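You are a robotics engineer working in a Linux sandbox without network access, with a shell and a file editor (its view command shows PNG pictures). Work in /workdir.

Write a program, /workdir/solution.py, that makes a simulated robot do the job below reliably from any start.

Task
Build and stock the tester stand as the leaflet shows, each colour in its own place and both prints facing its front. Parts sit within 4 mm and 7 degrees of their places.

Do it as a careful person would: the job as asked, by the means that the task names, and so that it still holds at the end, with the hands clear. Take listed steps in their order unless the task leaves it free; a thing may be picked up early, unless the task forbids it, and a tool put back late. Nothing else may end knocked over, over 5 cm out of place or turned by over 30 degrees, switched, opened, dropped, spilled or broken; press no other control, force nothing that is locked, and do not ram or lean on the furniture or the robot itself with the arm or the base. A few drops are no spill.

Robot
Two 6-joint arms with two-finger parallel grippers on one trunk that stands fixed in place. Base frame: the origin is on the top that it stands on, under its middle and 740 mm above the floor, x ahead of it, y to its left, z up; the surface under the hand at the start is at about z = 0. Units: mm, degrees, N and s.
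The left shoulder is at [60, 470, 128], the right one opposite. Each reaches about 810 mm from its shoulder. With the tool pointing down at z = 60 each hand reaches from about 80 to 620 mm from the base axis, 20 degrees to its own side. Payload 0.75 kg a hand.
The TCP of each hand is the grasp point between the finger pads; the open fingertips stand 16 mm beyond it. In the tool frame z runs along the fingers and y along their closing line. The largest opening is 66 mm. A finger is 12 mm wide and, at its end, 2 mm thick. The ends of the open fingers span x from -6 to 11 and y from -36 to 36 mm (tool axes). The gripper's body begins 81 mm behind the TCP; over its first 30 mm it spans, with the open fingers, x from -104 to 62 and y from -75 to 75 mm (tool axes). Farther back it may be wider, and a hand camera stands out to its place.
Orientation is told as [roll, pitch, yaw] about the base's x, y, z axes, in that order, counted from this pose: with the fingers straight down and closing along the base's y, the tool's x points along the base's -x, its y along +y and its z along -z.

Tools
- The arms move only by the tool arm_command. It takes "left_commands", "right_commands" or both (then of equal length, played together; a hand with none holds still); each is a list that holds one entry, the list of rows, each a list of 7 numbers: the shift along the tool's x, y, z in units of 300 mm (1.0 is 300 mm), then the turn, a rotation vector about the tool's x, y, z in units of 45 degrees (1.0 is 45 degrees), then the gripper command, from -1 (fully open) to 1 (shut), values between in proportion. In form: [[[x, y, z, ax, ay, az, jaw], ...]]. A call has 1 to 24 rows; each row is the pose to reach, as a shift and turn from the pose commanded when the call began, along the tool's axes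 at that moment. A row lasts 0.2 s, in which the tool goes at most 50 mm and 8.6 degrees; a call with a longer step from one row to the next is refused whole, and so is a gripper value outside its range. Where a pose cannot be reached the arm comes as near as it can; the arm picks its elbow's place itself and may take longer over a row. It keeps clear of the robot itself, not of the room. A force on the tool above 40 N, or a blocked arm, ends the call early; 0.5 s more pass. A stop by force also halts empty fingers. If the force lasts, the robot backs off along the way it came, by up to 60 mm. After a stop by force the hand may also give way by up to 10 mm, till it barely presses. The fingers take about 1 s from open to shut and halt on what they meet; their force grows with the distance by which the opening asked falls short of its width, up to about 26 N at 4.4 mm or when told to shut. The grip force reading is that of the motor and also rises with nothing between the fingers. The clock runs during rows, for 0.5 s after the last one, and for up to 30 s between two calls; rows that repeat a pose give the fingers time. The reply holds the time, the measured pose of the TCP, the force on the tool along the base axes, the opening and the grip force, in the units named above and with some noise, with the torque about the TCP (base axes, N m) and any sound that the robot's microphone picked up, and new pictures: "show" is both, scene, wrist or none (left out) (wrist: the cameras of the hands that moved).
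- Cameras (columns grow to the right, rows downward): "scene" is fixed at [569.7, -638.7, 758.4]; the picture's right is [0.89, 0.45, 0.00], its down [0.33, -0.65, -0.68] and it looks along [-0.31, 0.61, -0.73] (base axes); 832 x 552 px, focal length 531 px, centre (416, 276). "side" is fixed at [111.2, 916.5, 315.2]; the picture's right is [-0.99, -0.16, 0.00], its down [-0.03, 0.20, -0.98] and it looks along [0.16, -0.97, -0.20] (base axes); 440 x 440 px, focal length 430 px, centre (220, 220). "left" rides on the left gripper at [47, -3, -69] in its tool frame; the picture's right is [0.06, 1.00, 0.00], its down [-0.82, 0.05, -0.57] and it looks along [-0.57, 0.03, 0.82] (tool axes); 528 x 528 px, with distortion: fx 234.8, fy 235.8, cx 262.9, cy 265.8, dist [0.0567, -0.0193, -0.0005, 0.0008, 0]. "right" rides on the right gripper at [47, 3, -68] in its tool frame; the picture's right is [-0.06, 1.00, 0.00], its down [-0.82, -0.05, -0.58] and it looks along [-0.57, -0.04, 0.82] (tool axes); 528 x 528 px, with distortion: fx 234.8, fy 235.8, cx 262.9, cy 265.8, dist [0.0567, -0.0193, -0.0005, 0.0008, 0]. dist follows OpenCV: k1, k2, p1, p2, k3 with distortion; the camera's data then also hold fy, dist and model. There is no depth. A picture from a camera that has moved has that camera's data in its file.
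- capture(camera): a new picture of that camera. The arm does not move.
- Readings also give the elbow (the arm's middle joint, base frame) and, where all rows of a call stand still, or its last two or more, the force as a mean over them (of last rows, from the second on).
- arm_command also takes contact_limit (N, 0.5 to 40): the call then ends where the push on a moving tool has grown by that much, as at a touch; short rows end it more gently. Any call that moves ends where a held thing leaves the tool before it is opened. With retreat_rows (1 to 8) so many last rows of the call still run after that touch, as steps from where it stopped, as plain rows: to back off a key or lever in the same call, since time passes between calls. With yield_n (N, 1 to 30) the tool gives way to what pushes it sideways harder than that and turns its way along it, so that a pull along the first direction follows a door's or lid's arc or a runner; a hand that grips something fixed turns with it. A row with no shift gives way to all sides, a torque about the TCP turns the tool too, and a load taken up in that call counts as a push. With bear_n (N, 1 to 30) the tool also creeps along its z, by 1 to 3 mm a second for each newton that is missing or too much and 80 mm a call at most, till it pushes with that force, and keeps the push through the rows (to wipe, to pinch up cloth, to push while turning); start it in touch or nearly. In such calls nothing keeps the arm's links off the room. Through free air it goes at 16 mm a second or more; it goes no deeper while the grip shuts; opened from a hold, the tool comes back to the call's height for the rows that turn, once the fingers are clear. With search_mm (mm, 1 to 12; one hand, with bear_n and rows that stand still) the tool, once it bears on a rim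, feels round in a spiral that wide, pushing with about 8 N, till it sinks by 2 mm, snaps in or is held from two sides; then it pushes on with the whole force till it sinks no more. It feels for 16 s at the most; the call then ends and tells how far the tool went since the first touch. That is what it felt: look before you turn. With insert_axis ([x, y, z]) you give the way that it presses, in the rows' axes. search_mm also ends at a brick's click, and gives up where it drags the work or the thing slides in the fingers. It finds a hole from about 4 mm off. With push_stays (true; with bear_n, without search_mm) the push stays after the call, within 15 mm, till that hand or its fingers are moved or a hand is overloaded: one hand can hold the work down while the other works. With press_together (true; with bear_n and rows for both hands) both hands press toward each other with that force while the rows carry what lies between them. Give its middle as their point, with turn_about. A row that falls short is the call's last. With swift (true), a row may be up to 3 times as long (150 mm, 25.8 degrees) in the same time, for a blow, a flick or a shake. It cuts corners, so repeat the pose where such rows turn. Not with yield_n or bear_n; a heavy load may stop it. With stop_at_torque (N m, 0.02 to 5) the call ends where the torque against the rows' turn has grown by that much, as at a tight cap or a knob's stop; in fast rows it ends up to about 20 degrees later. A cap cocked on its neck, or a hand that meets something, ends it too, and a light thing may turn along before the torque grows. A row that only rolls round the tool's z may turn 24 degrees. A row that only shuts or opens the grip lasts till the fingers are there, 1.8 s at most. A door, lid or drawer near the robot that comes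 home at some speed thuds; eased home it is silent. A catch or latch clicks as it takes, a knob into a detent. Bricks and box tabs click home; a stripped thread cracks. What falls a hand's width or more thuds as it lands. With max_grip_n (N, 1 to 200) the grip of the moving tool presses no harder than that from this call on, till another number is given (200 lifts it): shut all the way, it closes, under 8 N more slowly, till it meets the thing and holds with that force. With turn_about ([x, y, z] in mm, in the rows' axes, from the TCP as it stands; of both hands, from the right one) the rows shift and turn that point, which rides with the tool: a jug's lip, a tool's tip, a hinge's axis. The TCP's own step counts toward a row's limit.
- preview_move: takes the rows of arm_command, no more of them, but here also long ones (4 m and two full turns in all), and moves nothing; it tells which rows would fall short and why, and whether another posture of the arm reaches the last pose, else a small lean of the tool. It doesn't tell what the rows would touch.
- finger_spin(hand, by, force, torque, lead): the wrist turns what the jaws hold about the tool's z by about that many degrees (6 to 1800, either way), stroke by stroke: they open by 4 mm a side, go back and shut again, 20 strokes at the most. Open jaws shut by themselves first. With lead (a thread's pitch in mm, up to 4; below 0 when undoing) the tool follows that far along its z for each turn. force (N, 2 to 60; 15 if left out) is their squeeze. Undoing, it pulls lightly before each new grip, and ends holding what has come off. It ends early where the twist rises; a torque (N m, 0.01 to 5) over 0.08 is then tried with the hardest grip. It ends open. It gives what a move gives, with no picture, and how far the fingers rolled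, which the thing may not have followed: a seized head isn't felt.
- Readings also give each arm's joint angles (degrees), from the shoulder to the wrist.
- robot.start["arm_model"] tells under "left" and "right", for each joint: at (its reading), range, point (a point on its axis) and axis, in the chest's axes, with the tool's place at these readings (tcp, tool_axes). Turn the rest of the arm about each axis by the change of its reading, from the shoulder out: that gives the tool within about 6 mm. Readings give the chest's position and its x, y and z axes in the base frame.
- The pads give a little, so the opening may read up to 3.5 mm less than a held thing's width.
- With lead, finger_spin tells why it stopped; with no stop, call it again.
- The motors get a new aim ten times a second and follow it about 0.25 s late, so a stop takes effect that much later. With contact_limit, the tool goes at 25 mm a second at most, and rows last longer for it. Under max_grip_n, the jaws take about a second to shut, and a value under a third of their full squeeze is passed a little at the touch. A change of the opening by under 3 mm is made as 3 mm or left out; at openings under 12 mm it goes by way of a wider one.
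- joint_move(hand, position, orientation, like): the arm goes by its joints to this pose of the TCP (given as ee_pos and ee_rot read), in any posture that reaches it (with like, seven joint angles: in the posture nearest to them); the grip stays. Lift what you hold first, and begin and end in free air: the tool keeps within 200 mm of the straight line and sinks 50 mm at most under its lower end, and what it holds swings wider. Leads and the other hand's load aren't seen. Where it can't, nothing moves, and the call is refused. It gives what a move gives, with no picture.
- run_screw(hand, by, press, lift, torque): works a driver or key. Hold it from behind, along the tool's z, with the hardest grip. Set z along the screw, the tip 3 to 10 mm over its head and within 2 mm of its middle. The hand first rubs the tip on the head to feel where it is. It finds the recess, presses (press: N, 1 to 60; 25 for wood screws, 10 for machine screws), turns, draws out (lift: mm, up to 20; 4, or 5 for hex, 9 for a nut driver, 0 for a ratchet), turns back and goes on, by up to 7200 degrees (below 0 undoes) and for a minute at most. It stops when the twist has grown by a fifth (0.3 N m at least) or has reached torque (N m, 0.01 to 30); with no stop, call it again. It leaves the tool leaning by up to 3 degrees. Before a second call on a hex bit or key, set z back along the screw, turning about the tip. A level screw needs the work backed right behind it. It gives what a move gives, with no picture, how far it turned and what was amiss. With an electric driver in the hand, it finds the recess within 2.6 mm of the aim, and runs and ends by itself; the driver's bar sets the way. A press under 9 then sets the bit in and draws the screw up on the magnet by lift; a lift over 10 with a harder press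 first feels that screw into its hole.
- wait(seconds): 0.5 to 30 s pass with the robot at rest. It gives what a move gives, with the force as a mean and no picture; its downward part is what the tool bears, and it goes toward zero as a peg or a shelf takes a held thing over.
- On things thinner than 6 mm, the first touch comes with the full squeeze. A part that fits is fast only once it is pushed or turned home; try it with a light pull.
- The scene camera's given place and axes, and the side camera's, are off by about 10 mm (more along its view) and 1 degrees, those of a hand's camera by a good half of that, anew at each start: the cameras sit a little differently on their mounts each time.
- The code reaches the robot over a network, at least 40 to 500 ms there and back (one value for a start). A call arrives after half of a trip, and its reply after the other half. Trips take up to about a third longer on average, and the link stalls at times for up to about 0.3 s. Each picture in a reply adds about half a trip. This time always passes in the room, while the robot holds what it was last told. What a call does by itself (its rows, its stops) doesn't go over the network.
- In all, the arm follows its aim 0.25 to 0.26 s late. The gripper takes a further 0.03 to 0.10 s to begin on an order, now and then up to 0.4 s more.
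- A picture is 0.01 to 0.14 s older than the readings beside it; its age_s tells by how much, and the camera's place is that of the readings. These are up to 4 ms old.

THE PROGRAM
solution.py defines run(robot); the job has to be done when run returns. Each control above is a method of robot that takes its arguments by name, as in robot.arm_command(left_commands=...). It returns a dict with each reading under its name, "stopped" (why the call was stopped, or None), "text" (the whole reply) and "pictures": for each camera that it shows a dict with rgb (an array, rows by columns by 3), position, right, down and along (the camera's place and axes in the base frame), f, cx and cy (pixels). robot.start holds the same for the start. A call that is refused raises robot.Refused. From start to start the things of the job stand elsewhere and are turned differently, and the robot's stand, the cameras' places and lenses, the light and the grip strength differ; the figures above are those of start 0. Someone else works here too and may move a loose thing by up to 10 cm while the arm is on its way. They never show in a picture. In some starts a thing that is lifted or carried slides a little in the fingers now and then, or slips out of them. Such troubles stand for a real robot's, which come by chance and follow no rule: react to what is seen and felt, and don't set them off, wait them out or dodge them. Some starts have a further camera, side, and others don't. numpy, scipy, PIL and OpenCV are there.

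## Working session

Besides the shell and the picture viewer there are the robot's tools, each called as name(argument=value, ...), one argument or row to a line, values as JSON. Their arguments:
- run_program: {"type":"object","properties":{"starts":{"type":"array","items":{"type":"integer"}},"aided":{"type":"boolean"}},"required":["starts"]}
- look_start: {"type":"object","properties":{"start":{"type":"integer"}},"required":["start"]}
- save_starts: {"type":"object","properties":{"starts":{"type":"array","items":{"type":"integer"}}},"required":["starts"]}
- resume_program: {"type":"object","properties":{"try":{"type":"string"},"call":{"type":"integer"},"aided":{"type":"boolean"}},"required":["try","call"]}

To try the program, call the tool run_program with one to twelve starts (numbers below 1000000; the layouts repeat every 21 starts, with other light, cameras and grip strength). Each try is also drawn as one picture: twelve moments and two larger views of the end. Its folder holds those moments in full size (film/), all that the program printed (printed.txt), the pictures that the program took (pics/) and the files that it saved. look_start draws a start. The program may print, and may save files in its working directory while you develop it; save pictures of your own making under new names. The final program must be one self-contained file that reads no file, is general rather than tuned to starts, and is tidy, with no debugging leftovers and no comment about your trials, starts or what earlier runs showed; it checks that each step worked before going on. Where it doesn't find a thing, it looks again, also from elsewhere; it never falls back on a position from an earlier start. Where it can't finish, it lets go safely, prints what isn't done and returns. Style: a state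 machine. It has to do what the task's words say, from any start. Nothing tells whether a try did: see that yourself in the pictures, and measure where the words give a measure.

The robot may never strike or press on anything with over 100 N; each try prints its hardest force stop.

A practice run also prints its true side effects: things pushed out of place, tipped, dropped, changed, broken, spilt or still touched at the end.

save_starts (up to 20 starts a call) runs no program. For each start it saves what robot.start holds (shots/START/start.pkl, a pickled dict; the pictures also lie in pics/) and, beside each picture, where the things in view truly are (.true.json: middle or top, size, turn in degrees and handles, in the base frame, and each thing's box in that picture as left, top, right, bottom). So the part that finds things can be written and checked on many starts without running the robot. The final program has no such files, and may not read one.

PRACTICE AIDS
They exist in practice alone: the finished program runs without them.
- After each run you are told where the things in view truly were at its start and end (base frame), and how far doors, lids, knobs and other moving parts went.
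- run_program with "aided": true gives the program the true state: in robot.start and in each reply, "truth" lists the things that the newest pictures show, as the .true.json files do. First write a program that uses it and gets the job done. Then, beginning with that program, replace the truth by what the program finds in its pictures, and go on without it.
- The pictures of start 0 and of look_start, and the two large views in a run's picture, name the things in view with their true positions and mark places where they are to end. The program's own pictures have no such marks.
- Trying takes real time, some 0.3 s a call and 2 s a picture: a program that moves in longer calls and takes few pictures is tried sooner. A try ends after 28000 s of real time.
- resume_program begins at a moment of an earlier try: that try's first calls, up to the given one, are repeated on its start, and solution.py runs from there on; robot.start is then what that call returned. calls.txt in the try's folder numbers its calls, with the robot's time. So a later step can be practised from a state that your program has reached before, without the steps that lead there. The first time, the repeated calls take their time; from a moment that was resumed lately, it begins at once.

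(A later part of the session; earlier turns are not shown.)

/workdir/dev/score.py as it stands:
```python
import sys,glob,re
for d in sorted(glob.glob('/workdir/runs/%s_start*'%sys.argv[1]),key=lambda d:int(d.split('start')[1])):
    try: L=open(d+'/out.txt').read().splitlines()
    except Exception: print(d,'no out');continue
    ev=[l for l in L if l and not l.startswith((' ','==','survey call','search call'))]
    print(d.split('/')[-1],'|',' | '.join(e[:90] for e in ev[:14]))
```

run_program(
  starts=[112,113,114,115,116,117,118,119,120,121,122,123],
)

```text
start 112: the program ran to its end; ended at 1115 s after 460 calls; force stops 0; side effects: none; picture: runs/027_start112/film.png
truly, at the start (base frame, mm): tester plinth middle [237.0, 27.0, 11.0], turned 119.0 degrees; side panel middle [266.0, 340.0, 38.0], turned -90.0 degrees; side panel middle [266.0, 260.0, 38.0], turned -90.0 degrees; header card middle [431.0, 300.0, 72.0], turned -90.0 degrees; front strip middle [356.0, 300.0, 22.0], turned -90.0 degrees; lipstick deck middle [451.0, -195.0, 17.0], turned -90.0 degrees; beige lipstick middle [317.0, -391.0, 37.0], turned 50.0 degrees; pink lipstick middle [198.0, -280.0, 37.0], turned -10.0 degrees; orange lipstick middle [222.0, -170.0, 37.0], turned 59.0 degrees; red lipstick middle [395.0, -78.0, 37.0], turned 105.0 degrees; purple lipstick middle [194.0, -228.0, 37.0], turned 94.0 degrees; brown lipstick middle [281.0, -282.0, 37.0], turned 97.0 degrees; green balm pot middle [295.0, -225.0, 14.0], turned -38.0 degrees; yellow balm pot middle [109.0, -246.0, 14.0], turned -104.0 degrees; blue balm pot middle [525.0, -304.0, 14.0], turned 12.0 degrees; wooden rest middle [451.0, -195.0, 7.0], turned -90.0 degrees
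truly, at the end (base frame, mm): tester plinth middle [237.0, 27.0, 11.0], turned 119.0 degrees; side panel middle [171.0, 109.0, 40.0], turned 119.0 degrees; side panel middle [272.0, -73.0, 40.0], turned -61.0 degrees; header card middle [181.0, -5.0, 74.0], turned 119.0 degrees; front strip middle [297.0, 59.0, 30.0], turned 119.0 degrees; lipstick deck middle [221.0, 18.0, 65.0], turned 119.0 degrees; beige lipstick middle [259.0, -49.0, 54.0], turned 119.0 degrees; pink lipstick middle [244.0, -22.0, 54.0], turned -61.0 degrees; orange lipstick middle [229.0, 5.0, 54.0], turned 29.0 degrees; red lipstick middle [214.0, 31.0, 54.0], turned -151.0 degrees; purple lipstick middle [199.0, 59.0, 54.0], turned 29.0 degrees; brown lipstick middle [184.0, 85.0, 54.0], turned -61.0 degrees; green balm pot middle [303.0, -15.0, 30.0], turned 20.0 degrees; yellow balm pot middle [270.0, 46.0, 30.0], turned -70.0 degrees; blue balm pot middle [238.0, 105.0, 30.0], turned 38.0 degrees; round overcap middle [256.0, 577.0, 15.0], turned -90.0 degrees
calls 461 pictures 121 cpu 107 t 1115.0

start 113: the program ran to its end; ended at 1004 s after 466 calls; force stops 0; side effects: none; picture: runs/027_start113/film.png
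truly, at the start (base frame, mm): tester plinth middle [360.0, -19.0, 11.0], turned -13.0 degrees; side panel middle [266.0, 240.0, 38.0], turned -90.0 degrees; side panel middle [266.0, 160.0, 38.0], turned -90.0 degrees; header card middle [431.0, 200.0, 72.0], turned -90.0 degrees; front strip middle [356.0, 200.0, 22.0], turned -90.0 degrees; lipstick deck middle [451.0, -295.0, 17.0], turned -90.0 degrees; beige lipstick middle [288.0, -309.0, 37.0], turned 93.0 degrees; pink lipstick middle [154.0, -132.0, 37.0], turned 80.0 degrees; orange lipstick middle [533.0, -313.0, 37.0], turned 81.0 degrees; red lipstick middle [141.0, -259.0, 37.0], turned 66.0 degrees; purple lipstick middle [329.0, -379.0, 37.0], turned 140.0 degrees; brown lipstick middle [283.0, -150.0, 37.0], turned 56.0 degrees; green balm pot middle [459.0, -485.0, 14.0], turned -5.0 degrees; yellow balm pot middle [180.0, -360.0, 14.0], turned 3.0 degrees; blue balm pot middle [344.0, -218.0, 14.0], turned 144.0 degrees; leaflet middle [606.0, -56.0, 133.0], turned -89.0 degrees
truly, at the end (base frame, mm): tester plinth middle [360.0, -18.0, 11.0], turned -13.0 degrees; side panel middle [262.0, 23.0, 40.0], turned -13.0 degrees; side panel middle [465.0, -24.0, 40.0], turned -13.0 degrees; header card middle [374.0, 44.0, 74.0], turned -13.0 degrees; front strip middle [345.0, -85.0, 30.0], turned -13.0 degrees; lipstick deck middle [364.0, 0.0, 65.0], turned -13.0 degrees; beige lipstick middle [289.0, 17.0, 54.0], turned -13.0 degrees; pink lipstick middle [319.0, 10.0, 54.0], turned 167.0 degrees; orange lipstick middle [349.0, 3.0, 54.0], turned 77.0 degrees; red lipstick middle [380.0, -3.0, 54.0], turned -13.0 degrees; purple lipstick middle [409.0, -10.0, 54.0], turned -13.0 degrees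; brown lipstick middle [440.0, -17.0, 54.0], turned 77.0 degrees; green balm pot middle [285.0, -39.0, 30.0], turned 73.0 degrees; yellow balm pot middle [352.0, -55.0, 30.0], turned 66.0 degrees; blue balm pot middle [418.0, -71.0, 30.0], turned 41.0 degrees; gold pump middle [265.0, 560.0, 51.0], turned -90.0 degrees
calls 467 pictures 123 cpu 99 t 1004.3

start 114: the program ran to its end; ended at 1226 s after 483 calls; force stops 0; side effects: none; picture: runs/027_start114/film.png
truly, at the start (base frame, mm): tester plinth middle [221.0, 67.0, 11.0], turned 16.0 degrees; side panel middle [166.0, 340.0, 38.0], turned -90.0 degrees; side panel middle [166.0, 260.0, 38.0], turned -90.0 degrees; header card middle [331.0, 300.0, 72.0], turned -90.0 degrees; front strip middle [256.0, 300.0, 22.0], turned -90.0 degrees; lipstick deck middle [365.0, -192.0, 17.0], turned -85.0 degrees; beige lipstick middle [205.0, -274.0, 37.0], turned -5.0 degrees; pink lipstick middle [0.0, -270.0, 37.0], turned 155.0 degrees; orange lipstick middle [384.0, -344.0, 37.0], turned -16.0 degrees; red lipstick middle [394.0, 49.0, 37.0], turned -32.0 degrees; purple lipstick middle [263.0, -298.0, 37.0], turned -108.0 degrees; brown lipstick middle [64.0, -101.0, 37.0], turned 166.0 degrees; green balm pot middle [202.0, -412.0, 14.0], turned 109.0 degrees; yellow balm pot middle [132.0, -163.0, 14.0], turned -40.0 degrees; blue balm pot middle [36.0, -196.0, 14.0], turned -80.0 degrees; wooden rest middle [365.0, -192.0, 7.0], turned -85.0 degrees
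truly, at the end (base frame, mm): tester plinth middle [221.0, 68.0, 11.0], turned 16.0 degrees; side panel middle [317.0, 113.0, 40.0], turned 16.0 degrees; side panel middle [116.0, 57.0, 40.0], turned 16.0 degrees; header card middle [204.0, 129.0, 74.0], turned 16.0 degrees; front strip middle [240.0, 2.0, 30.0], turned 16.0 degrees; lipstick deck middle [217.0, 85.0, 65.0], turned -165.0 degrees; beige lipstick middle [142.0, 65.0, 54.0], turned -165.0 degrees; pink lipstick middle [172.0, 74.0, 54.0], turned -74.0 degrees; orange lipstick middle [202.0, 82.0, 54.0], turned -165.0 degrees; red lipstick middle [232.0, 89.0, 54.0], turned -74.0 degrees; purple lipstick middle [262.0, 98.0, 54.0], turned 105.0 degrees; brown lipstick middle [292.0, 107.0, 54.0], turned 16.0 degrees; green balm pot middle [166.0, 13.0, 30.0], turned 5.0 degrees; yellow balm pot middle [232.0, 32.0, 30.0], turned 35.0 degrees; blue balm pot middle [298.0, 50.0, 30.0], turned -34.0 degrees; round overcap middle [268.0, 582.0, 15.0], turned -90.0 degrees
calls 484 pictures 121 cpu 128 t 1225.5

start 115: the program ran to its end; ended at 1005 s after 465 calls; force stops 0; side effects: none; picture: runs/027_start115/film.png
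truly, at the start (base frame, mm): tester plinth middle [320.0, 59.0, 11.0], turned -91.0 degrees; side panel middle [266.0, 340.0, 38.0], turned -90.0 degrees; side panel middle [266.0, 260.0, 38.0], turned -90.0 degrees; header card middle [431.0, 300.0, 72.0], turned -90.0 degrees; front strip middle [356.0, 300.0, 22.0], turned -90.0 degrees; lipstick deck middle [451.0, -193.0, 17.0], turned -80.0 degrees; beige lipstick middle [319.0, -158.0, 37.0], turned -42.0 degrees; pink lipstick middle [149.0, -163.0, 37.0], turned -39.0 degrees; orange lipstick middle [439.0, -34.0, 37.0], turned -50.0 degrees; red lipstick middle [230.0, -158.0, 37.0], turned 22.0 degrees; purple lipstick middle [156.0, -218.0, 37.0], turned -13.0 degrees; brown lipstick middle [314.0, -100.0, 37.0], turned 74.0 degrees; green balm pot middle [350.0, -235.0, 14.0], turned 16.0 degrees; yellow balm pot middle [269.0, -297.0, 14.0], turned 131.0 degrees; blue balm pot middle [486.0, -375.0, 14.0], turned 146.0 degrees; wooden rest middle [451.0, -193.0, 7.0], turned -80.0 degrees
truly, at the end (base frame, mm): tester plinth middle [321.0, 60.0, 11.0], turned -90.0 degrees; side panel middle [339.0, 164.0, 40.0], turned -90.0 degrees; side panel middle [338.0, -44.0, 40.0], turned 90.0 degrees; header card middle [385.0, 60.0, 74.0], turned -90.0 degrees; front strip middle [253.0, 61.0, 30.0], turned -91.0 degrees; lipstick deck middle [339.0, 60.0, 65.0], turned -90.0 degrees; beige lipstick middle [339.0, 138.0, 54.0], turned -90.0 degrees; pink lipstick middle [338.0, 107.0, 54.0], turned 180.0 degrees; orange lipstick middle [338.0, 75.0, 54.0], turned -90.0 degrees; red lipstick middle [339.0, 45.0, 54.0], turned -90.0 degrees; purple lipstick middle [338.0, 14.0, 54.0], turned 0.0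 degrees; brown lipstick middle [339.0, -17.0, 54.0], turned 180.0 degrees; green balm pot middle [284.0, 128.0, 30.0], turned -139.0 degrees; yellow balm pot middle [283.0, 61.0, 30.0], turned 71.0 degrees; blue balm pot middle [283.0, -7.0, 30.0], turned -110.0 degrees; round overcap middle [256.0, 577.0, 15.0], turned -90.0 degrees
calls 466 pictures 121 cpu 99 t 1005.1

start 116: the program ran to its end; ended at 1083 s after 462 calls; force stops 0; side effects: none; picture: runs/027_start116/film.png
truly, at the start (base frame, mm): tester plinth middle [271.0, 98.0, 11.0], turned -4.0 degrees; side panel middle [166.0, 340.0, 38.0], turned -90.0 degrees; side panel middle [166.0, 260.0, 38.0], turned -90.0 degrees; header card middle [331.0, 300.0, 72.0], turned -90.0 degrees; front strip middle [256.0, 300.0, 22.0], turned -90.0 degrees; lipstick deck middle [357.0, -201.0, 17.0], turned -88.0 degrees; beige lipstick middle [63.0, -103.0, 37.0], turned 139.0 degrees; pink lipstick middle [201.0, -348.0, 37.0], turned 129.0 degrees; orange lipstick middle [309.0, -42.0, 37.0], turned 156.0 degrees; red lipstick middle [224.0, -15.0, 37.0], turned 20.0 degrees; purple lipstick middle [251.0, -344.0, 37.0], turned -175.0 degrees; brown lipstick middle [163.0, -236.0, 37.0], turned -75.0 degrees; green balm pot middle [176.0, -182.0, 14.0], turned -96.0 degrees; yellow balm pot middle [-21.0, -240.0, 14.0], turned 53.0 degrees; blue balm pot middle [148.0, -301.0, 14.0], turned -80.0 degrees; wooden rest middle [357.0, -201.0, 7.0], turned -88.0 degrees
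truly, at the end (base frame, mm): tester plinth middle [272.0, 98.0, 11.0], turned -3.0 degrees; side panel middle [170.0, 121.0, 40.0], turned -3.0 degrees; side panel middle [377.0, 110.0, 40.0], turned -3.0 degrees; header card middle [277.0, 161.0, 74.0], turned -3.0 degrees; front strip middle [269.0, 29.0, 30.0], turned -3.0 degrees; lipstick deck middle [274.0, 116.0, 65.0], turned 177.0 degrees; beige lipstick middle [197.0, 121.0, 54.0], turned 177.0 degrees; pink lipstick middle [228.0, 119.0, 54.0], turned 177.0 degrees; orange lipstick middle [259.0, 116.0, 54.0], turned 87.0 degrees; red lipstick middle [289.0, 114.0, 54.0], turned -3.0 degrees; purple lipstick middle [321.0, 114.0, 54.0], turned -3.0 degrees; brown lipstick middle [351.0, 112.0, 54.0], turned 177.0 degrees; green balm pot middle [202.0, 64.0, 30.0], turned -84.0 degrees; yellow balm pot middle [270.0, 59.0, 30.0], turned 35.0 degrees; blue balm pot middle [338.0, 56.0, 30.0], turned 81.0 degrees; round overcap middle [268.0, 582.0, 15.0], turned -90.0 degrees
calls 463 pictures 122 cpu 101 t 1082.7

start 117: the program ran to its end; ended at 1068 s after 476 calls; force stops 0; side effects: none; picture: runs/027_start117/film.png
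truly, at the start (base frame, mm): tester plinth middle [257.0, 34.0, 11.0], turned 14.0 degrees; side panel middle [266.0, 340.0, 38.0], turned -90.0 degrees; side panel middle [266.0, 260.0, 38.0], turned -90.0 degrees; header card middle [431.0, 300.0, 72.0], turned -90.0 degrees; front strip middle [356.0, 300.0, 22.0], turned -90.0 degrees; lipstick deck middle [466.0, -207.0, 17.0], turned -90.0 degrees; beige lipstick middle [510.0, -375.0, 37.0], turned 20.0 degrees; pink lipstick middle [366.0, -156.0, 37.0], turned -55.0 degrees; orange lipstick middle [249.0, -198.0, 37.0], turned 44.0 degrees; red lipstick middle [336.0, 190.0, 37.0], turned 150.0 degrees; purple lipstick middle [293.0, -231.0, 37.0], turned 50.0 degrees; brown lipstick middle [139.0, -116.0, 37.0], turned 44.0 degrees; green balm pot middle [473.0, 15.0, 14.0], turned 57.0 degrees; yellow balm pot middle [108.0, -240.0, 14.0], turned -72.0 degrees; blue balm pot middle [308.0, -378.0, 14.0], turned 137.0 degrees; wooden rest middle [466.0, -207.0, 7.0], turned -90.0 degrees
truly, at the end (base frame, mm): tester plinth middle [257.0, 39.0, 11.0], turned 14.0 degrees; side panel middle [354.0, 81.0, 40.0], turned -166.0 degrees; side panel middle [152.0, 32.0, 40.0], turned -166.0 degrees; header card middle [243.0, 101.0, 74.0], turned 14.0 degrees; front strip middle [274.0, -27.0, 30.0], turned 14.0 degrees; lipstick deck middle [253.0, 57.0, 65.0], turned 14.0 degrees; beige lipstick middle [178.0, 38.0, 54.0], turned 104.0 degrees; pink lipstick middle [208.0, 46.0, 54.0], turned 14.0 degrees; orange lipstick middle [238.0, 54.0, 54.0], turned 14.0 degrees; red lipstick middle [269.0, 60.0, 54.0], turned -166.0 degrees; purple lipstick middle [299.0, 68.0, 54.0], turned 14.0 degrees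; brown lipstick middle [328.0, 74.0, 54.0], turned 104.0 degrees; green balm pot middle [201.0, -13.0, 30.0], turned 101.0 degrees; yellow balm pot middle [267.0, 3.0, 30.0], turned 46.0 degrees; blue balm pot middle [333.0, 19.0, 30.0], turned -46.0 degrees; round overcap middle [256.0, 577.0, 15.0], turned -90.0 degrees
calls 477 pictures 121 cpu 101 t 1067.7

start 118: the program ran to its end; ended at 1132 s after 470 calls; force stops 0; side effects: none; picture: runs/027_start118/film.png
truly, at the start (base frame, mm): tester plinth middle [313.0, 9.0, 11.0], turned -90.0 degrees; side panel middle [266.0, 340.0, 38.0], turned -90.0 degrees; side panel middle [266.0, 260.0, 38.0], turned -90.0 degrees; header card middle [431.0, 300.0, 72.0], turned -90.0 degrees; front strip middle [356.0, 300.0, 22.0], turned -90.0 degrees; lipstick deck middle [468.0, -201.0, 17.0], turned -90.0 degrees; beige lipstick middle [391.0, -243.0, 37.0], turned -150.0 degrees; pink lipstick middle [450.0, -39.0, 37.0], turned 8.0 degrees; orange lipstick middle [169.0, -207.0, 37.0], turned -124.0 degrees; red lipstick middle [292.0, -309.0, 37.0], turned -67.0 degrees; purple lipstick middle [94.0, 30.0, 37.0], turned -50.0 degrees; brown lipstick middle [165.0, -2.0, 37.0], turned -144.0 degrees; green balm pot middle [404.0, -369.0, 14.0], turned 130.0 degrees; yellow balm pot middle [141.0, -315.0, 14.0], turned 53.0 degrees; blue balm pot middle [325.0, -412.0, 14.0], turned 26.0 degrees; wooden rest middle [468.0, -201.0, 7.0], turned -90.0 degrees
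truly, at the end (base frame, mm): tester plinth middle [316.0, 11.0, 11.0], turned -89.0 degrees; side panel middle [333.0, 115.0, 40.0], turned -89.0 degrees; side panel middle [336.0, -93.0, 40.0], turned 91.0 degrees; header card middle [382.0, 12.0, 74.0], turned -89.0 degrees; front strip middle [248.0, 10.0, 30.0], turned -89.0 degrees; lipstick deck middle [335.0, 12.0, 65.0], turned 91.0 degrees; beige lipstick middle [334.0, 90.0, 54.0], turned -89.0 degrees; pink lipstick middle [334.0, 58.0, 54.0], turned 91.0 degrees; orange lipstick middle [334.0, 28.0, 54.0], turned -89.0 degrees; red lipstick middle [334.0, -3.0, 54.0], turned 91.0 degrees; purple lipstick middle [335.0, -34.0, 54.0], turned -179.0 degrees; brown lipstick middle [335.0, -65.0, 54.0], turned 91.0 degrees; green balm pot middle [277.0, 79.0, 30.0], turned 116.0 degrees; yellow balm pot middle [278.0, 11.0, 30.0], turned 145.0 degrees; blue balm pot middle [279.0, -57.0, 30.0], turned 102.0 degrees; round overcap middle [256.0, 577.0, 15.0], turned -90.0 degrees
calls 471 pictures 121 cpu 98 t 1131.4

start 119: the program ran to its end; ended at 1146 s after 459 calls; force stops 0; side effects: none; picture: runs/027_start119/film.png
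truly, at the start (base frame, mm): tester plinth middle [213.0, 106.0, 11.0], turned 179.0 degrees; side panel middle [166.0, 340.0, 38.0], turned -90.0 degrees; side panel middle [166.0, 260.0, 38.0], turned -90.0 degrees; header card middle [331.0, 300.0, 72.0], turned -90.0 degrees; front strip middle [256.0, 300.0, 22.0], turned -90.0 degrees; lipstick deck middle [339.0, -198.0, 17.0], turned -85.0 degrees; beige lipstick middle [237.0, -258.0, 37.0], turned 17.0 degrees; pink lipstick middle [230.0, -23.0, 37.0], turned 39.0 degrees; orange lipstick middle [189.0, -75.0, 37.0], turned -77.0 degrees; red lipstick middle [114.0, -70.0, 37.0], turned 47.0 degrees; purple lipstick middle [320.0, -8.0, 37.0], turned 21.0 degrees; brown lipstick middle [438.0, -204.0, 37.0], turned 135.0 degrees; green balm pot middle [390.0, 60.0, 14.0], turned -162.0 degrees; yellow balm pot middle [303.0, -383.0, 14.0], turned 166.0 degrees; blue balm pot middle [198.0, -314.0, 14.0], turned 152.0 degrees; wooden rest middle [339.0, -198.0, 7.0], turned -85.0 degrees
truly, at the end (base frame, mm): tester plinth middle [214.0, 105.0, 11.0], turned 179.0 degrees; side panel middle [110.0, 90.0, 40.0], turned 179.0 degrees; side panel middle [318.0, 85.0, 40.0], turned -2.0 degrees; header card middle [331.0, 300.0, 72.0], turned -90.0 degrees; front strip middle [256.0, 300.0, 22.0], turned -90.0 degrees; lipstick deck middle [214.0, 87.0, 65.0], turned -1.0 degrees; beige lipstick middle [291.0, 85.0, 54.0], turned 178.0 degrees; pink lipstick middle [260.0, 86.0, 54.0], turned 178.0 degrees; orange lipstick middle [230.0, 86.0, 54.0], turned 88.0 degrees; red lipstick middle [198.0, 87.0, 54.0], turned -92.0 degrees; purple lipstick middle [167.0, 88.0, 54.0], turned -92.0 degrees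; brown lipstick middle [137.0, 89.0, 54.0], turned -91.0 degrees; green balm pot middle [283.0, 141.0, 30.0], turned -44.0 degrees; yellow balm pot middle [215.0, 142.0, 30.0], turned 178.0 degrees; blue balm pot middle [205.0, -299.0, 14.0], turned 153.0 degrees; round overcap middle [268.0, 582.0, 15.0], turned -90.0 degrees
calls 460 pictures 108 cpu 150 t 1145.8

start 120: the program ran to its end; ended at 1191 s after 480 calls; force stops 0; side effects: none; picture: runs/027_start120/film.png
truly, at the start (base frame, mm): tester plinth middle [182.0, -24.0, 11.0], turned -70.0 degrees; side panel middle [216.0, 290.0, 38.0], turned -90.0 degrees; side panel middle [216.0, 210.0, 38.0], turned -90.0 degrees; header card middle [381.0, 250.0, 72.0], turned -90.0 degrees; front strip middle [306.0, 250.0, 22.0], turned -90.0 degrees; lipstick deck middle [382.0, -248.0, 17.0], turned -85.0 degrees; beige lipstick middle [97.0, -238.0, 37.0], turned -55.0 degrees; pink lipstick middle [524.0, -338.0, 37.0], turned 80.0 degrees; orange lipstick middle [403.0, -74.0, 37.0], turned 117.0 degrees; red lipstick middle [388.0, 39.0, 37.0], turned 129.0 degrees; purple lipstick middle [244.0, -228.0, 37.0], turned -89.0 degrees; brown lipstick middle [311.0, -235.0, 37.0], turned 5.0 degrees; green balm pot middle [343.0, -55.0, 14.0], turned 65.0 degrees; yellow balm pot middle [312.0, -413.0, 14.0], turned 66.0 degrees; blue balm pot middle [162.0, -238.0, 14.0], turned 56.0 degrees; wooden rest middle [382.0, -248.0, 7.0], turned -85.0 degrees
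truly, at the end (base frame, mm): tester plinth middle [182.0, -23.0, 11.0], turned -69.0 degrees; side panel middle [162.0, 81.0, 40.0], turned -69.0 degrees; side panel middle [235.0, -114.0, 40.0], turned 111.0 degrees; header card middle [241.0, 0.0, 74.0], turned -69.0 degrees; front strip middle [118.0, -46.0, 30.0], turned -69.0 degrees; lipstick deck middle [199.0, -16.0, 65.0], turned -70.0 degrees; beige lipstick middle [172.0, 57.0, 54.0], turned 20.0 degrees; pink lipstick middle [183.0, 28.0, 54.0], turned 110.0 degrees; orange lipstick middle [194.0, -2.0, 54.0], turned 110.0 degrees; red lipstick middle [204.0, -30.0, 54.0], turned 20.0 degrees; purple lipstick middle [216.0, -59.0, 54.0], turned -160.0 degrees; brown lipstick middle [226.0, -89.0, 54.0], turned 21.0 degrees; green balm pot middle [122.0, 28.0, 30.0], turned -49.0 degrees; yellow balm pot middle [146.0, -35.0, 30.0], turned 178.0 degrees; blue balm pot middle [170.0, -99.0, 30.0], turned 107.0 degrees; round overcap middle [262.0, 531.0, 15.0], turned -90.0 degrees
calls 481 pictures 128 cpu 112 t 1191.2

start 121: the program ran to its end; ended at 1056 s after 474 calls; force stops 0; side effects: none; picture: runs/027_start121/film.png
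truly, at the start (base frame, mm): tester plinth middle [288.0, 5.0, 11.0], turned -87.0 degrees; side panel middle [266.0, 290.0, 38.0], turned -90.0 degrees; side panel middle [266.0, 210.0, 38.0], turned -90.0 degrees; header card middle [431.0, 250.0, 72.0], turned -90.0 degrees; front strip middle [356.0, 250.0, 22.0], turned -90.0 degrees; lipstick deck middle [428.0, -225.0, 17.0], turned -94.0 degrees; beige lipstick middle [195.0, -323.0, 37.0], turned 148.0 degrees; pink lipstick middle [267.0, -282.0, 37.0], turned 91.0 degrees; orange lipstick middle [299.0, -339.0, 37.0], turned 54.0 degrees; red lipstick middle [443.0, -74.0, 37.0], turned -167.0 degrees; purple lipstick middle [229.0, -220.0, 37.0], turned -161.0 degrees; brown lipstick middle [583.0, -262.0, 37.0], turned 78.0 degrees; green balm pot middle [243.0, -162.0, 14.0], turned 106.0 degrees; yellow balm pot middle [460.0, -410.0, 14.0], turned 24.0 degrees; blue balm pot middle [304.0, -201.0, 14.0], turned -177.0 degrees; wooden rest middle [428.0, -225.0, 7.0], turned -94.0 degrees
truly, at the end (base frame, mm): tester plinth middle [288.0, 6.0, 11.0], turned -86.0 degrees; side panel middle [299.0, 111.0, 40.0], turned -86.0 degrees; side panel middle [312.0, -97.0, 40.0], turned 93.0 degrees; header card middle [354.0, 9.0, 74.0], turned -86.0 degrees; front strip middle [220.0, 1.0, 30.0], turned -86.0 degrees; lipstick deck middle [306.0, 7.0, 65.0], turned -87.0 degrees; beige lipstick middle [301.0, 85.0, 54.0], turned -177.0 degrees; pink lipstick middle [303.0, 54.0, 54.0], turned 3.0 degrees; orange lipstick middle [305.0, 23.0, 54.0], turned 93.0 degrees; red lipstick middle [307.0, -8.0, 54.0], turned 93.0 degrees; purple lipstick middle [309.0, -38.0, 54.0], turned -177.0 degrees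; brown lipstick middle [311.0, -70.0, 54.0], turned -87.0 degrees; green balm pot middle [246.0, 72.0, 30.0], turned 34.0 degrees; yellow balm pot middle [251.0, 3.0, 30.0], turned 117.0 degrees; blue balm pot middle [255.0, -64.0, 30.0], turned -145.0 degrees; round overcap middle [256.0, 527.0, 15.0], turned -90.0 degrees
calls 475 pictures 124 cpu 119 t 1055.7

start 122: the program ran to its end; ended at 1161 s after 470 calls; force stops 0; side effects: none; picture: runs/027_start122/film.png
truly, at the start (base frame, mm): tester plinth middle [292.0, 41.0, 11.0], turned -92.0 degrees; side panel middle [266.0, 340.0, 38.0], turned -90.0 degrees; side panel middle [266.0, 260.0, 38.0], turned -90.0 degrees; header card middle [431.0, 300.0, 72.0], turned -90.0 degrees; front strip middle [356.0, 300.0, 22.0], turned -90.0 degrees; lipstick deck middle [460.0, -141.0, 17.0], turned -95.0 degrees; beige lipstick middle [388.0, -257.0, 37.0], turned -119.0 degrees; pink lipstick middle [434.0, -316.0, 37.0], turned -148.0 degrees; orange lipstick middle [277.0, -286.0, 37.0], turned 58.0 degrees; red lipstick middle [362.0, -192.0, 37.0], turned -91.0 degrees; purple lipstick middle [108.0, -96.0, 37.0], turned 150.0 degrees; brown lipstick middle [106.0, -52.0, 37.0], turned 118.0 degrees; green balm pot middle [120.0, -288.0, 14.0], turned -41.0 degrees; yellow balm pot middle [291.0, -166.0, 14.0], turned 42.0 degrees; blue balm pot middle [259.0, -349.0, 14.0], turned 34.0 degrees; leaflet middle [621.0, 41.0, 133.0], turned -91.0 degrees
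truly, at the end (base frame, mm): tester plinth middle [293.0, 40.0, 11.0], turned -92.0 degrees; side panel middle [315.0, 143.0, 40.0], turned -92.0 degrees; side panel middle [306.0, -65.0, 40.0], turned 87.0 degrees; header card middle [359.0, 36.0, 74.0], turned -92.0 degrees; front strip middle [225.0, 43.0, 30.0], turned -92.0 degrees; lipstick deck middle [312.0, 39.0, 65.0], turned 87.0 degrees; beige lipstick middle [315.0, 117.0, 54.0], turned 88.0 degrees; pink lipstick middle [313.0, 86.0, 54.0], turned -92.0 degrees; orange lipstick middle [312.0, 55.0, 54.0], turned 177.0 degrees; red lipstick middle [311.0, 24.0, 54.0], turned 87.0 degrees; purple lipstick middle [310.0, -6.0, 54.0], turned 177.0 degrees; brown lipstick middle [308.0, -38.0, 54.0], turned -93.0 degrees; green balm pot middle [258.0, 110.0, 30.0], turned 32.0 degrees; yellow balm pot middle [255.0, 42.0, 30.0], turned 83.0 degrees; blue balm pot middle [253.0, -26.0, 30.0], turned 92.0 degrees; round overcap middle [256.0, 577.0, 15.0], turned -90.0 degrees
calls 471 pictures 122 cpu 105 t 1160.4

start 123: the program ran to its end; ended at 1090 s after 484 calls; force stops 0; side effects: none; picture: runs/027_start123/film.png
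truly, at the start (base frame, mm): tester plinth middle [311.0, 40.0, 11.0], turned -90.0 degrees; side panel middle [266.0, 340.0, 38.0], turned -90.0 degrees; side panel middle [266.0, 260.0, 38.0], turned -90.0 degrees; header card middle [431.0, 300.0, 72.0], turned -90.0 degrees; front strip middle [356.0, 300.0, 22.0], turned -90.0 degrees; lipstick deck middle [443.0, -189.0, 17.0], turned -94.0 degrees; beige lipstick middle [203.0, -73.0, 37.0], turned 81.0 degrees; pink lipstick middle [244.0, -309.0, 37.0], turned -147.0 degrees; orange lipstick middle [199.0, 16.0, 37.0], turned -112.0 degrees; red lipstick middle [404.0, -369.0, 37.0], turned 67.0 degrees; purple lipstick middle [467.0, -13.0, 37.0], turned 46.0 degrees; brown lipstick middle [465.0, 146.0, 37.0], turned -47.0 degrees; green balm pot middle [537.0, -259.0, 14.0], turned 48.0 degrees; yellow balm pot middle [183.0, -302.0, 14.0], turned -16.0 degrees; blue balm pot middle [141.0, -103.0, 14.0], turned 44.0 degrees; wooden rest middle [443.0, -189.0, 7.0], turned -94.0 degrees
truly, at the end (base frame, mm): tester plinth middle [312.0, 38.0, 11.0], turned -90.0 degrees; side panel middle [331.0, 142.0, 40.0], turned 90.0 degrees; side panel middle [330.0, -66.0, 40.0], turned 90.0 degrees; header card middle [378.0, 37.0, 74.0], turned -90.0 degrees; front strip middle [244.0, 39.0, 30.0], turned -90.0 degrees; lipstick deck middle [331.0, 38.0, 65.0], turned 90.0 degrees; beige lipstick middle [331.0, 116.0, 54.0], turned 89.0 degrees; pink lipstick middle [331.0, 85.0, 54.0], turned -91.0 degrees; orange lipstick middle [331.0, 53.0, 54.0], turned -90.0 degrees; red lipstick middle [331.0, 23.0, 54.0], turned -91.0 degrees; purple lipstick middle [331.0, -8.0, 54.0], turned 89.0 degrees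; brown lipstick middle [330.0, -40.0, 54.0], turned 180.0 degrees; green balm pot middle [275.0, 107.0, 30.0], turned 48.0 degrees; yellow balm pot middle [275.0, 39.0, 30.0], turned 16.0 degrees; blue balm pot middle [274.0, -29.0, 30.0], turned 28.0 degrees; round overcap middle [256.0, 577.0, 15.0], turned -90.0 degrees
calls 485 pictures 123 cpu 100 t 1090.0
```

```bash
cd /workdir && python dev/score.py 027 | cut -c1-400 && wc -l dev/src/* && cat runs/027_start119/out.txt | cut -c1-220 | tail -80
```

```text
027_start112 | The tester stand is built and stocked.
027_start113 | The tester stand is built and stocked.
027_start114 | The tester stand is built and stocked.
027_start115 | The tester stand is built and stocked.
027_start116 | The tester stand is built and stocked.
027_start117 | The tester stand is built and stocked.
027_start118 | The tester stand is built and stocked.
027_start119 | carry: no free way for the right arm | carry: no free way for the right arm | carry: no free way for the right arm | carry: no free way for the right arm | carry: no free way for the right arm | carry: no free way for the right arm | carry: no free way for the right arm | carry: no free way for the right arm | carry: no free way for the right arm | carry: no free way for the right a
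027_start120 | The tester stand is built and stocked.
027_start121 | insert: the front strip has not found its slot | The tester stand is built and stocked.
027_start122 | The tester stand is built and stocked.
027_start123 | insert: the header card has not found its slot | The tester stand is built and stocked.
   164 dev/src/10_geometry.py
    78 dev/src/20_chain.py
   208 dev/src/30_arm.py
   269 dev/src/40_view.py
   122 dev/src/45_room.py
   312 dev/src/50_parts.py
   108 dev/src/60_find.py
   193 dev/src/65_survey.py
   168 dev/src/67_fallen.py
   184 dev/src/70_cell.py
   241 dev/src/80_transfer.py
   423 dev/src/90_job.py
  2470 total
 hover 4 calls [-0.46  0.22 57.78  0.4  -0.88 -0.02] mouth [-0.53  0.45]
 sink 43.2(-2.7,-0.4) 33.0(-1.6,-0.8) 24.3(-1.2,-0.4) 16.4(-0.8,-0.1) 7.8(-0.5,-0.2) 1.0(0.3,-0.0) 1.0(0.7,0.2)
 plinth [-0.25 -0.23  0.43 -0.16  0.05 -0.25] 0.72 233
 seated [ 0.08  0.36 -0.23 -0.34 -1.01  0.31] 0.74 81
== purple lipstick left cost 0.2 tilt 0 [ 0.  0. 59.] seat call 276
 pre [ 0.98 -0.41 -0.28 -0.46] 0.68 114
 pre [-0.42  0.2  -0.38  0.2 ] 0.69 114
 pre [ 0.14  0.41  0.11 -0.25] 0.72 111
 grasp gap 17.9 [-0.07  1.28  0.27]
 hand [-0.8  -0.18 -0.08 -0.01  0.58  0.02] 0.67 86 gap 17.8
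 plinth [ 0.41  0.42 -0.39 -1.31 -0.07  0.3 ] 0.81 297
 hand [-0.6   0.   -0.8   0.64  0.52  0.06] 0.67 86 gap 17.8
 plinth [ 0.09 -0.07 -0.48 -1.3  -0.18 -0.02] 0.79 270
 hover 6 calls [-0.48  0.67 57.81  0.29 -1.16  0.11] mouth [-0.47  0.03]
 sink 45.3(-1.7,0.9) 35.4(-1.7,0.1) 26.8(-0.6,0.2) 18.0(-1.0,-0.3) 8.6(-0.7,-0.1) 1.0(-0.2,-0.4) 0.8(0.7,0.2)
 plinth [-0.66 -0.28  0.74 -0.25 -0.06 -0.28] 0.73 166
 seated [ 0.33  0.39  0.14 -0.31 -1.29  0.5 ] 0.76 83
== brown lipstick right cost 7.6 tilt 10 [ 0.  0. 63.] seat call 304
 pre [ 1.23  1.51 -0.08  0.93] 0.72 156
 pre [-0.16  0.16  0.07 -0.62] 0.72 156
 pre [-0.25  0.37  0.12 -0.17] 0.74 156
 grasp gap 17.8 [-1.73  0.14 -0.09]
 hand [ 0.33 -1.33 -1.91 -1.59  0.08 -0.22] 0.74 125 gap 17.8
 plinth [ 0.83  0.37 -1.55 -1.54 -0.42  0.36] 0.80 342
 hand [ 0.02 -0.69 -1.32 -1.3   0.29 -0.13] 0.73 125 gap 17.8
 plinth [ 0.13 -0.13 -1.7  -1.39 -0.36 -0.07] 0.71 286
 hover 5 calls [-0.26 -2.54 57.76 -0.9   0.12  0.21] mouth [ 0.06 -0.45]
 sink 55.8(-0.1,-4.3) 55.9(-0.1,-4.9) 55.9(0.2,-4.3) 49.1(0.2,-1.7) 40.2(-0.1,-1.2) 30.3(-0.5,-0.8) 19.8(-0.3,-0.7) 10.6(0.0,0.3) 5.1(0.0,-0.6) 4.9(-0.0,-2.1) 4.7(-0.4,-3.1) 4.8(-0.5,-4.2) 4.8(-0.5,-5.8) 4.9(-0.7,-6.0)
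 plinth [-0.21 -0.77 -1.94 -0.3  -0.03 -0.5 ] 0.76 139
 seated [-1.11 -0.02  1.23 -0.12 -0.26  0.46] 0.70 80
== green balm pot left cost 0.1 tilt 0 [ 0.  0. 15.] seat call 339
 pre [ 0.09  0.53 -0.08 -0.  ] 0.53 60
 pre [ 0.16 -0.07 -0.48  0.  ] 0.54 60
 pre [ 0.34 -0.32 -0.81  0.  ] 0.56 57
 grasp gap 38.4 [0.95 0.52 0.2 ]
 hand [ 0.43 -0.31 -1.56 -0.16 -0.21 -0.01] 0.47 44 gap 38.4
 plinth [-0.07  0.83  1.57 -0.07 -0.31  0.23] 0.74 105
 hand [-0.02 -0.06 -1.06 -0.09 -0.25 -0.01] 0.48 43 gap 38.4
 plinth [ 0.24 -0.02  1.59 -0.17 -0.29  0.05] 0.73 56
 hover 6 calls [-1.9  -0.27 13.25 -0.23  1.02  0.11] mouth [0. 0.]
 sink 0.1(1.1,-0.9) -1.4(0.7,-0.8)
 plinth [ 2.11 -0.48  0.73 -0.48  0.    0.19] 0.74 125
 seated [-0.73 -0.57 -0.62  0.1  -0.09 -0.01] 0.67 60
  cpu choose 11
== yellow balm pot right cost 0.1 tilt 10 [ 0.  0. 15.] RELAY call 363
 pre [ 3.38 -0.39 -0.46  0.97] 0.76 60
 pre [ 0.32  0.06 -0.99  0.  ] 0.75 60
 pre [ 0.11 -0.14 -0.95  0.  ] 0.64 56
 grasp gap 38.4 [-0.75  0.48 -0.23]
 hand [ 0.33  0.08 -1.18 -0.7   0.4   0.02] 0.73 43 gap 38.4
== yellow balm pot left cost 0.2 tilt 0 [ 0.  0. 15.] seat call 392
 pre [-0.09  0.68  0.29 -0.  ] 0.75 60
 pre [ 0.05 -0.24  0.36 -0.  ] 0.76 60
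 pre [-0.15  0.09  0.21  0.  ] 0.71 56
 grasp gap 38.5 [0.75 0.6  0.06]
 hand [ 0.13 -0.57  0.53  0.35 -0.15 -0.03] 0.68 42 gap 38.5
 plinth [-1.34 -0.58 -1.22 -0.69  0.02 -0.2 ] 0.67 106
 hand [ 0.07 -0.16  0.57  0.34 -0.14 -0.01] 0.54 42 gap 38.5
 plinth [-0.25  0.07 -1.23 -0.54 -0.01  0.06] 0.70 67
 hover 4 calls [ 0.82 -2.34 13.07 -0.85 -0.26 -0.08] mouth [-0.  0.]
 sink 1.1(0.8,0.5) 0.1(0.8,-1.3)
 plinth [ 2.9   0.63  0.61 -0.44 -0.12  0.17] 0.73 253
 seated [ 0.82 -0.96  0.9  -0.28  0.16 -0.  ] 0.72 60
== blue balm pot right cost 5.2 tilt 10 [ 0.  0. 15.] seat call 415
 pre [ 2.45 -0.05 -0.54  1.9 ] 0.75 60
 pre [ 0.02  0.01 -1.04  0.  ] 0.77 60
 pre [ 0.02 -0.11 -1.11  0.  ] 0.75 56
 grasp gap 38.4 [ 0.15  0.51 -0.06]
carry: no free way for the right arm
carry: no free way for the right arm
carry: no free way for the right arm
carry: no free way for the right arm
carry: no free way for the right arm
carry: no free way for the right arm
carry: no free way for the right arm
carry: no free way for the right arm
carry: no free way for the right arm
carry: no free way for the right arm
carry: no free way for the right arm
Not done: blue balm pot, header card, front strip.
```

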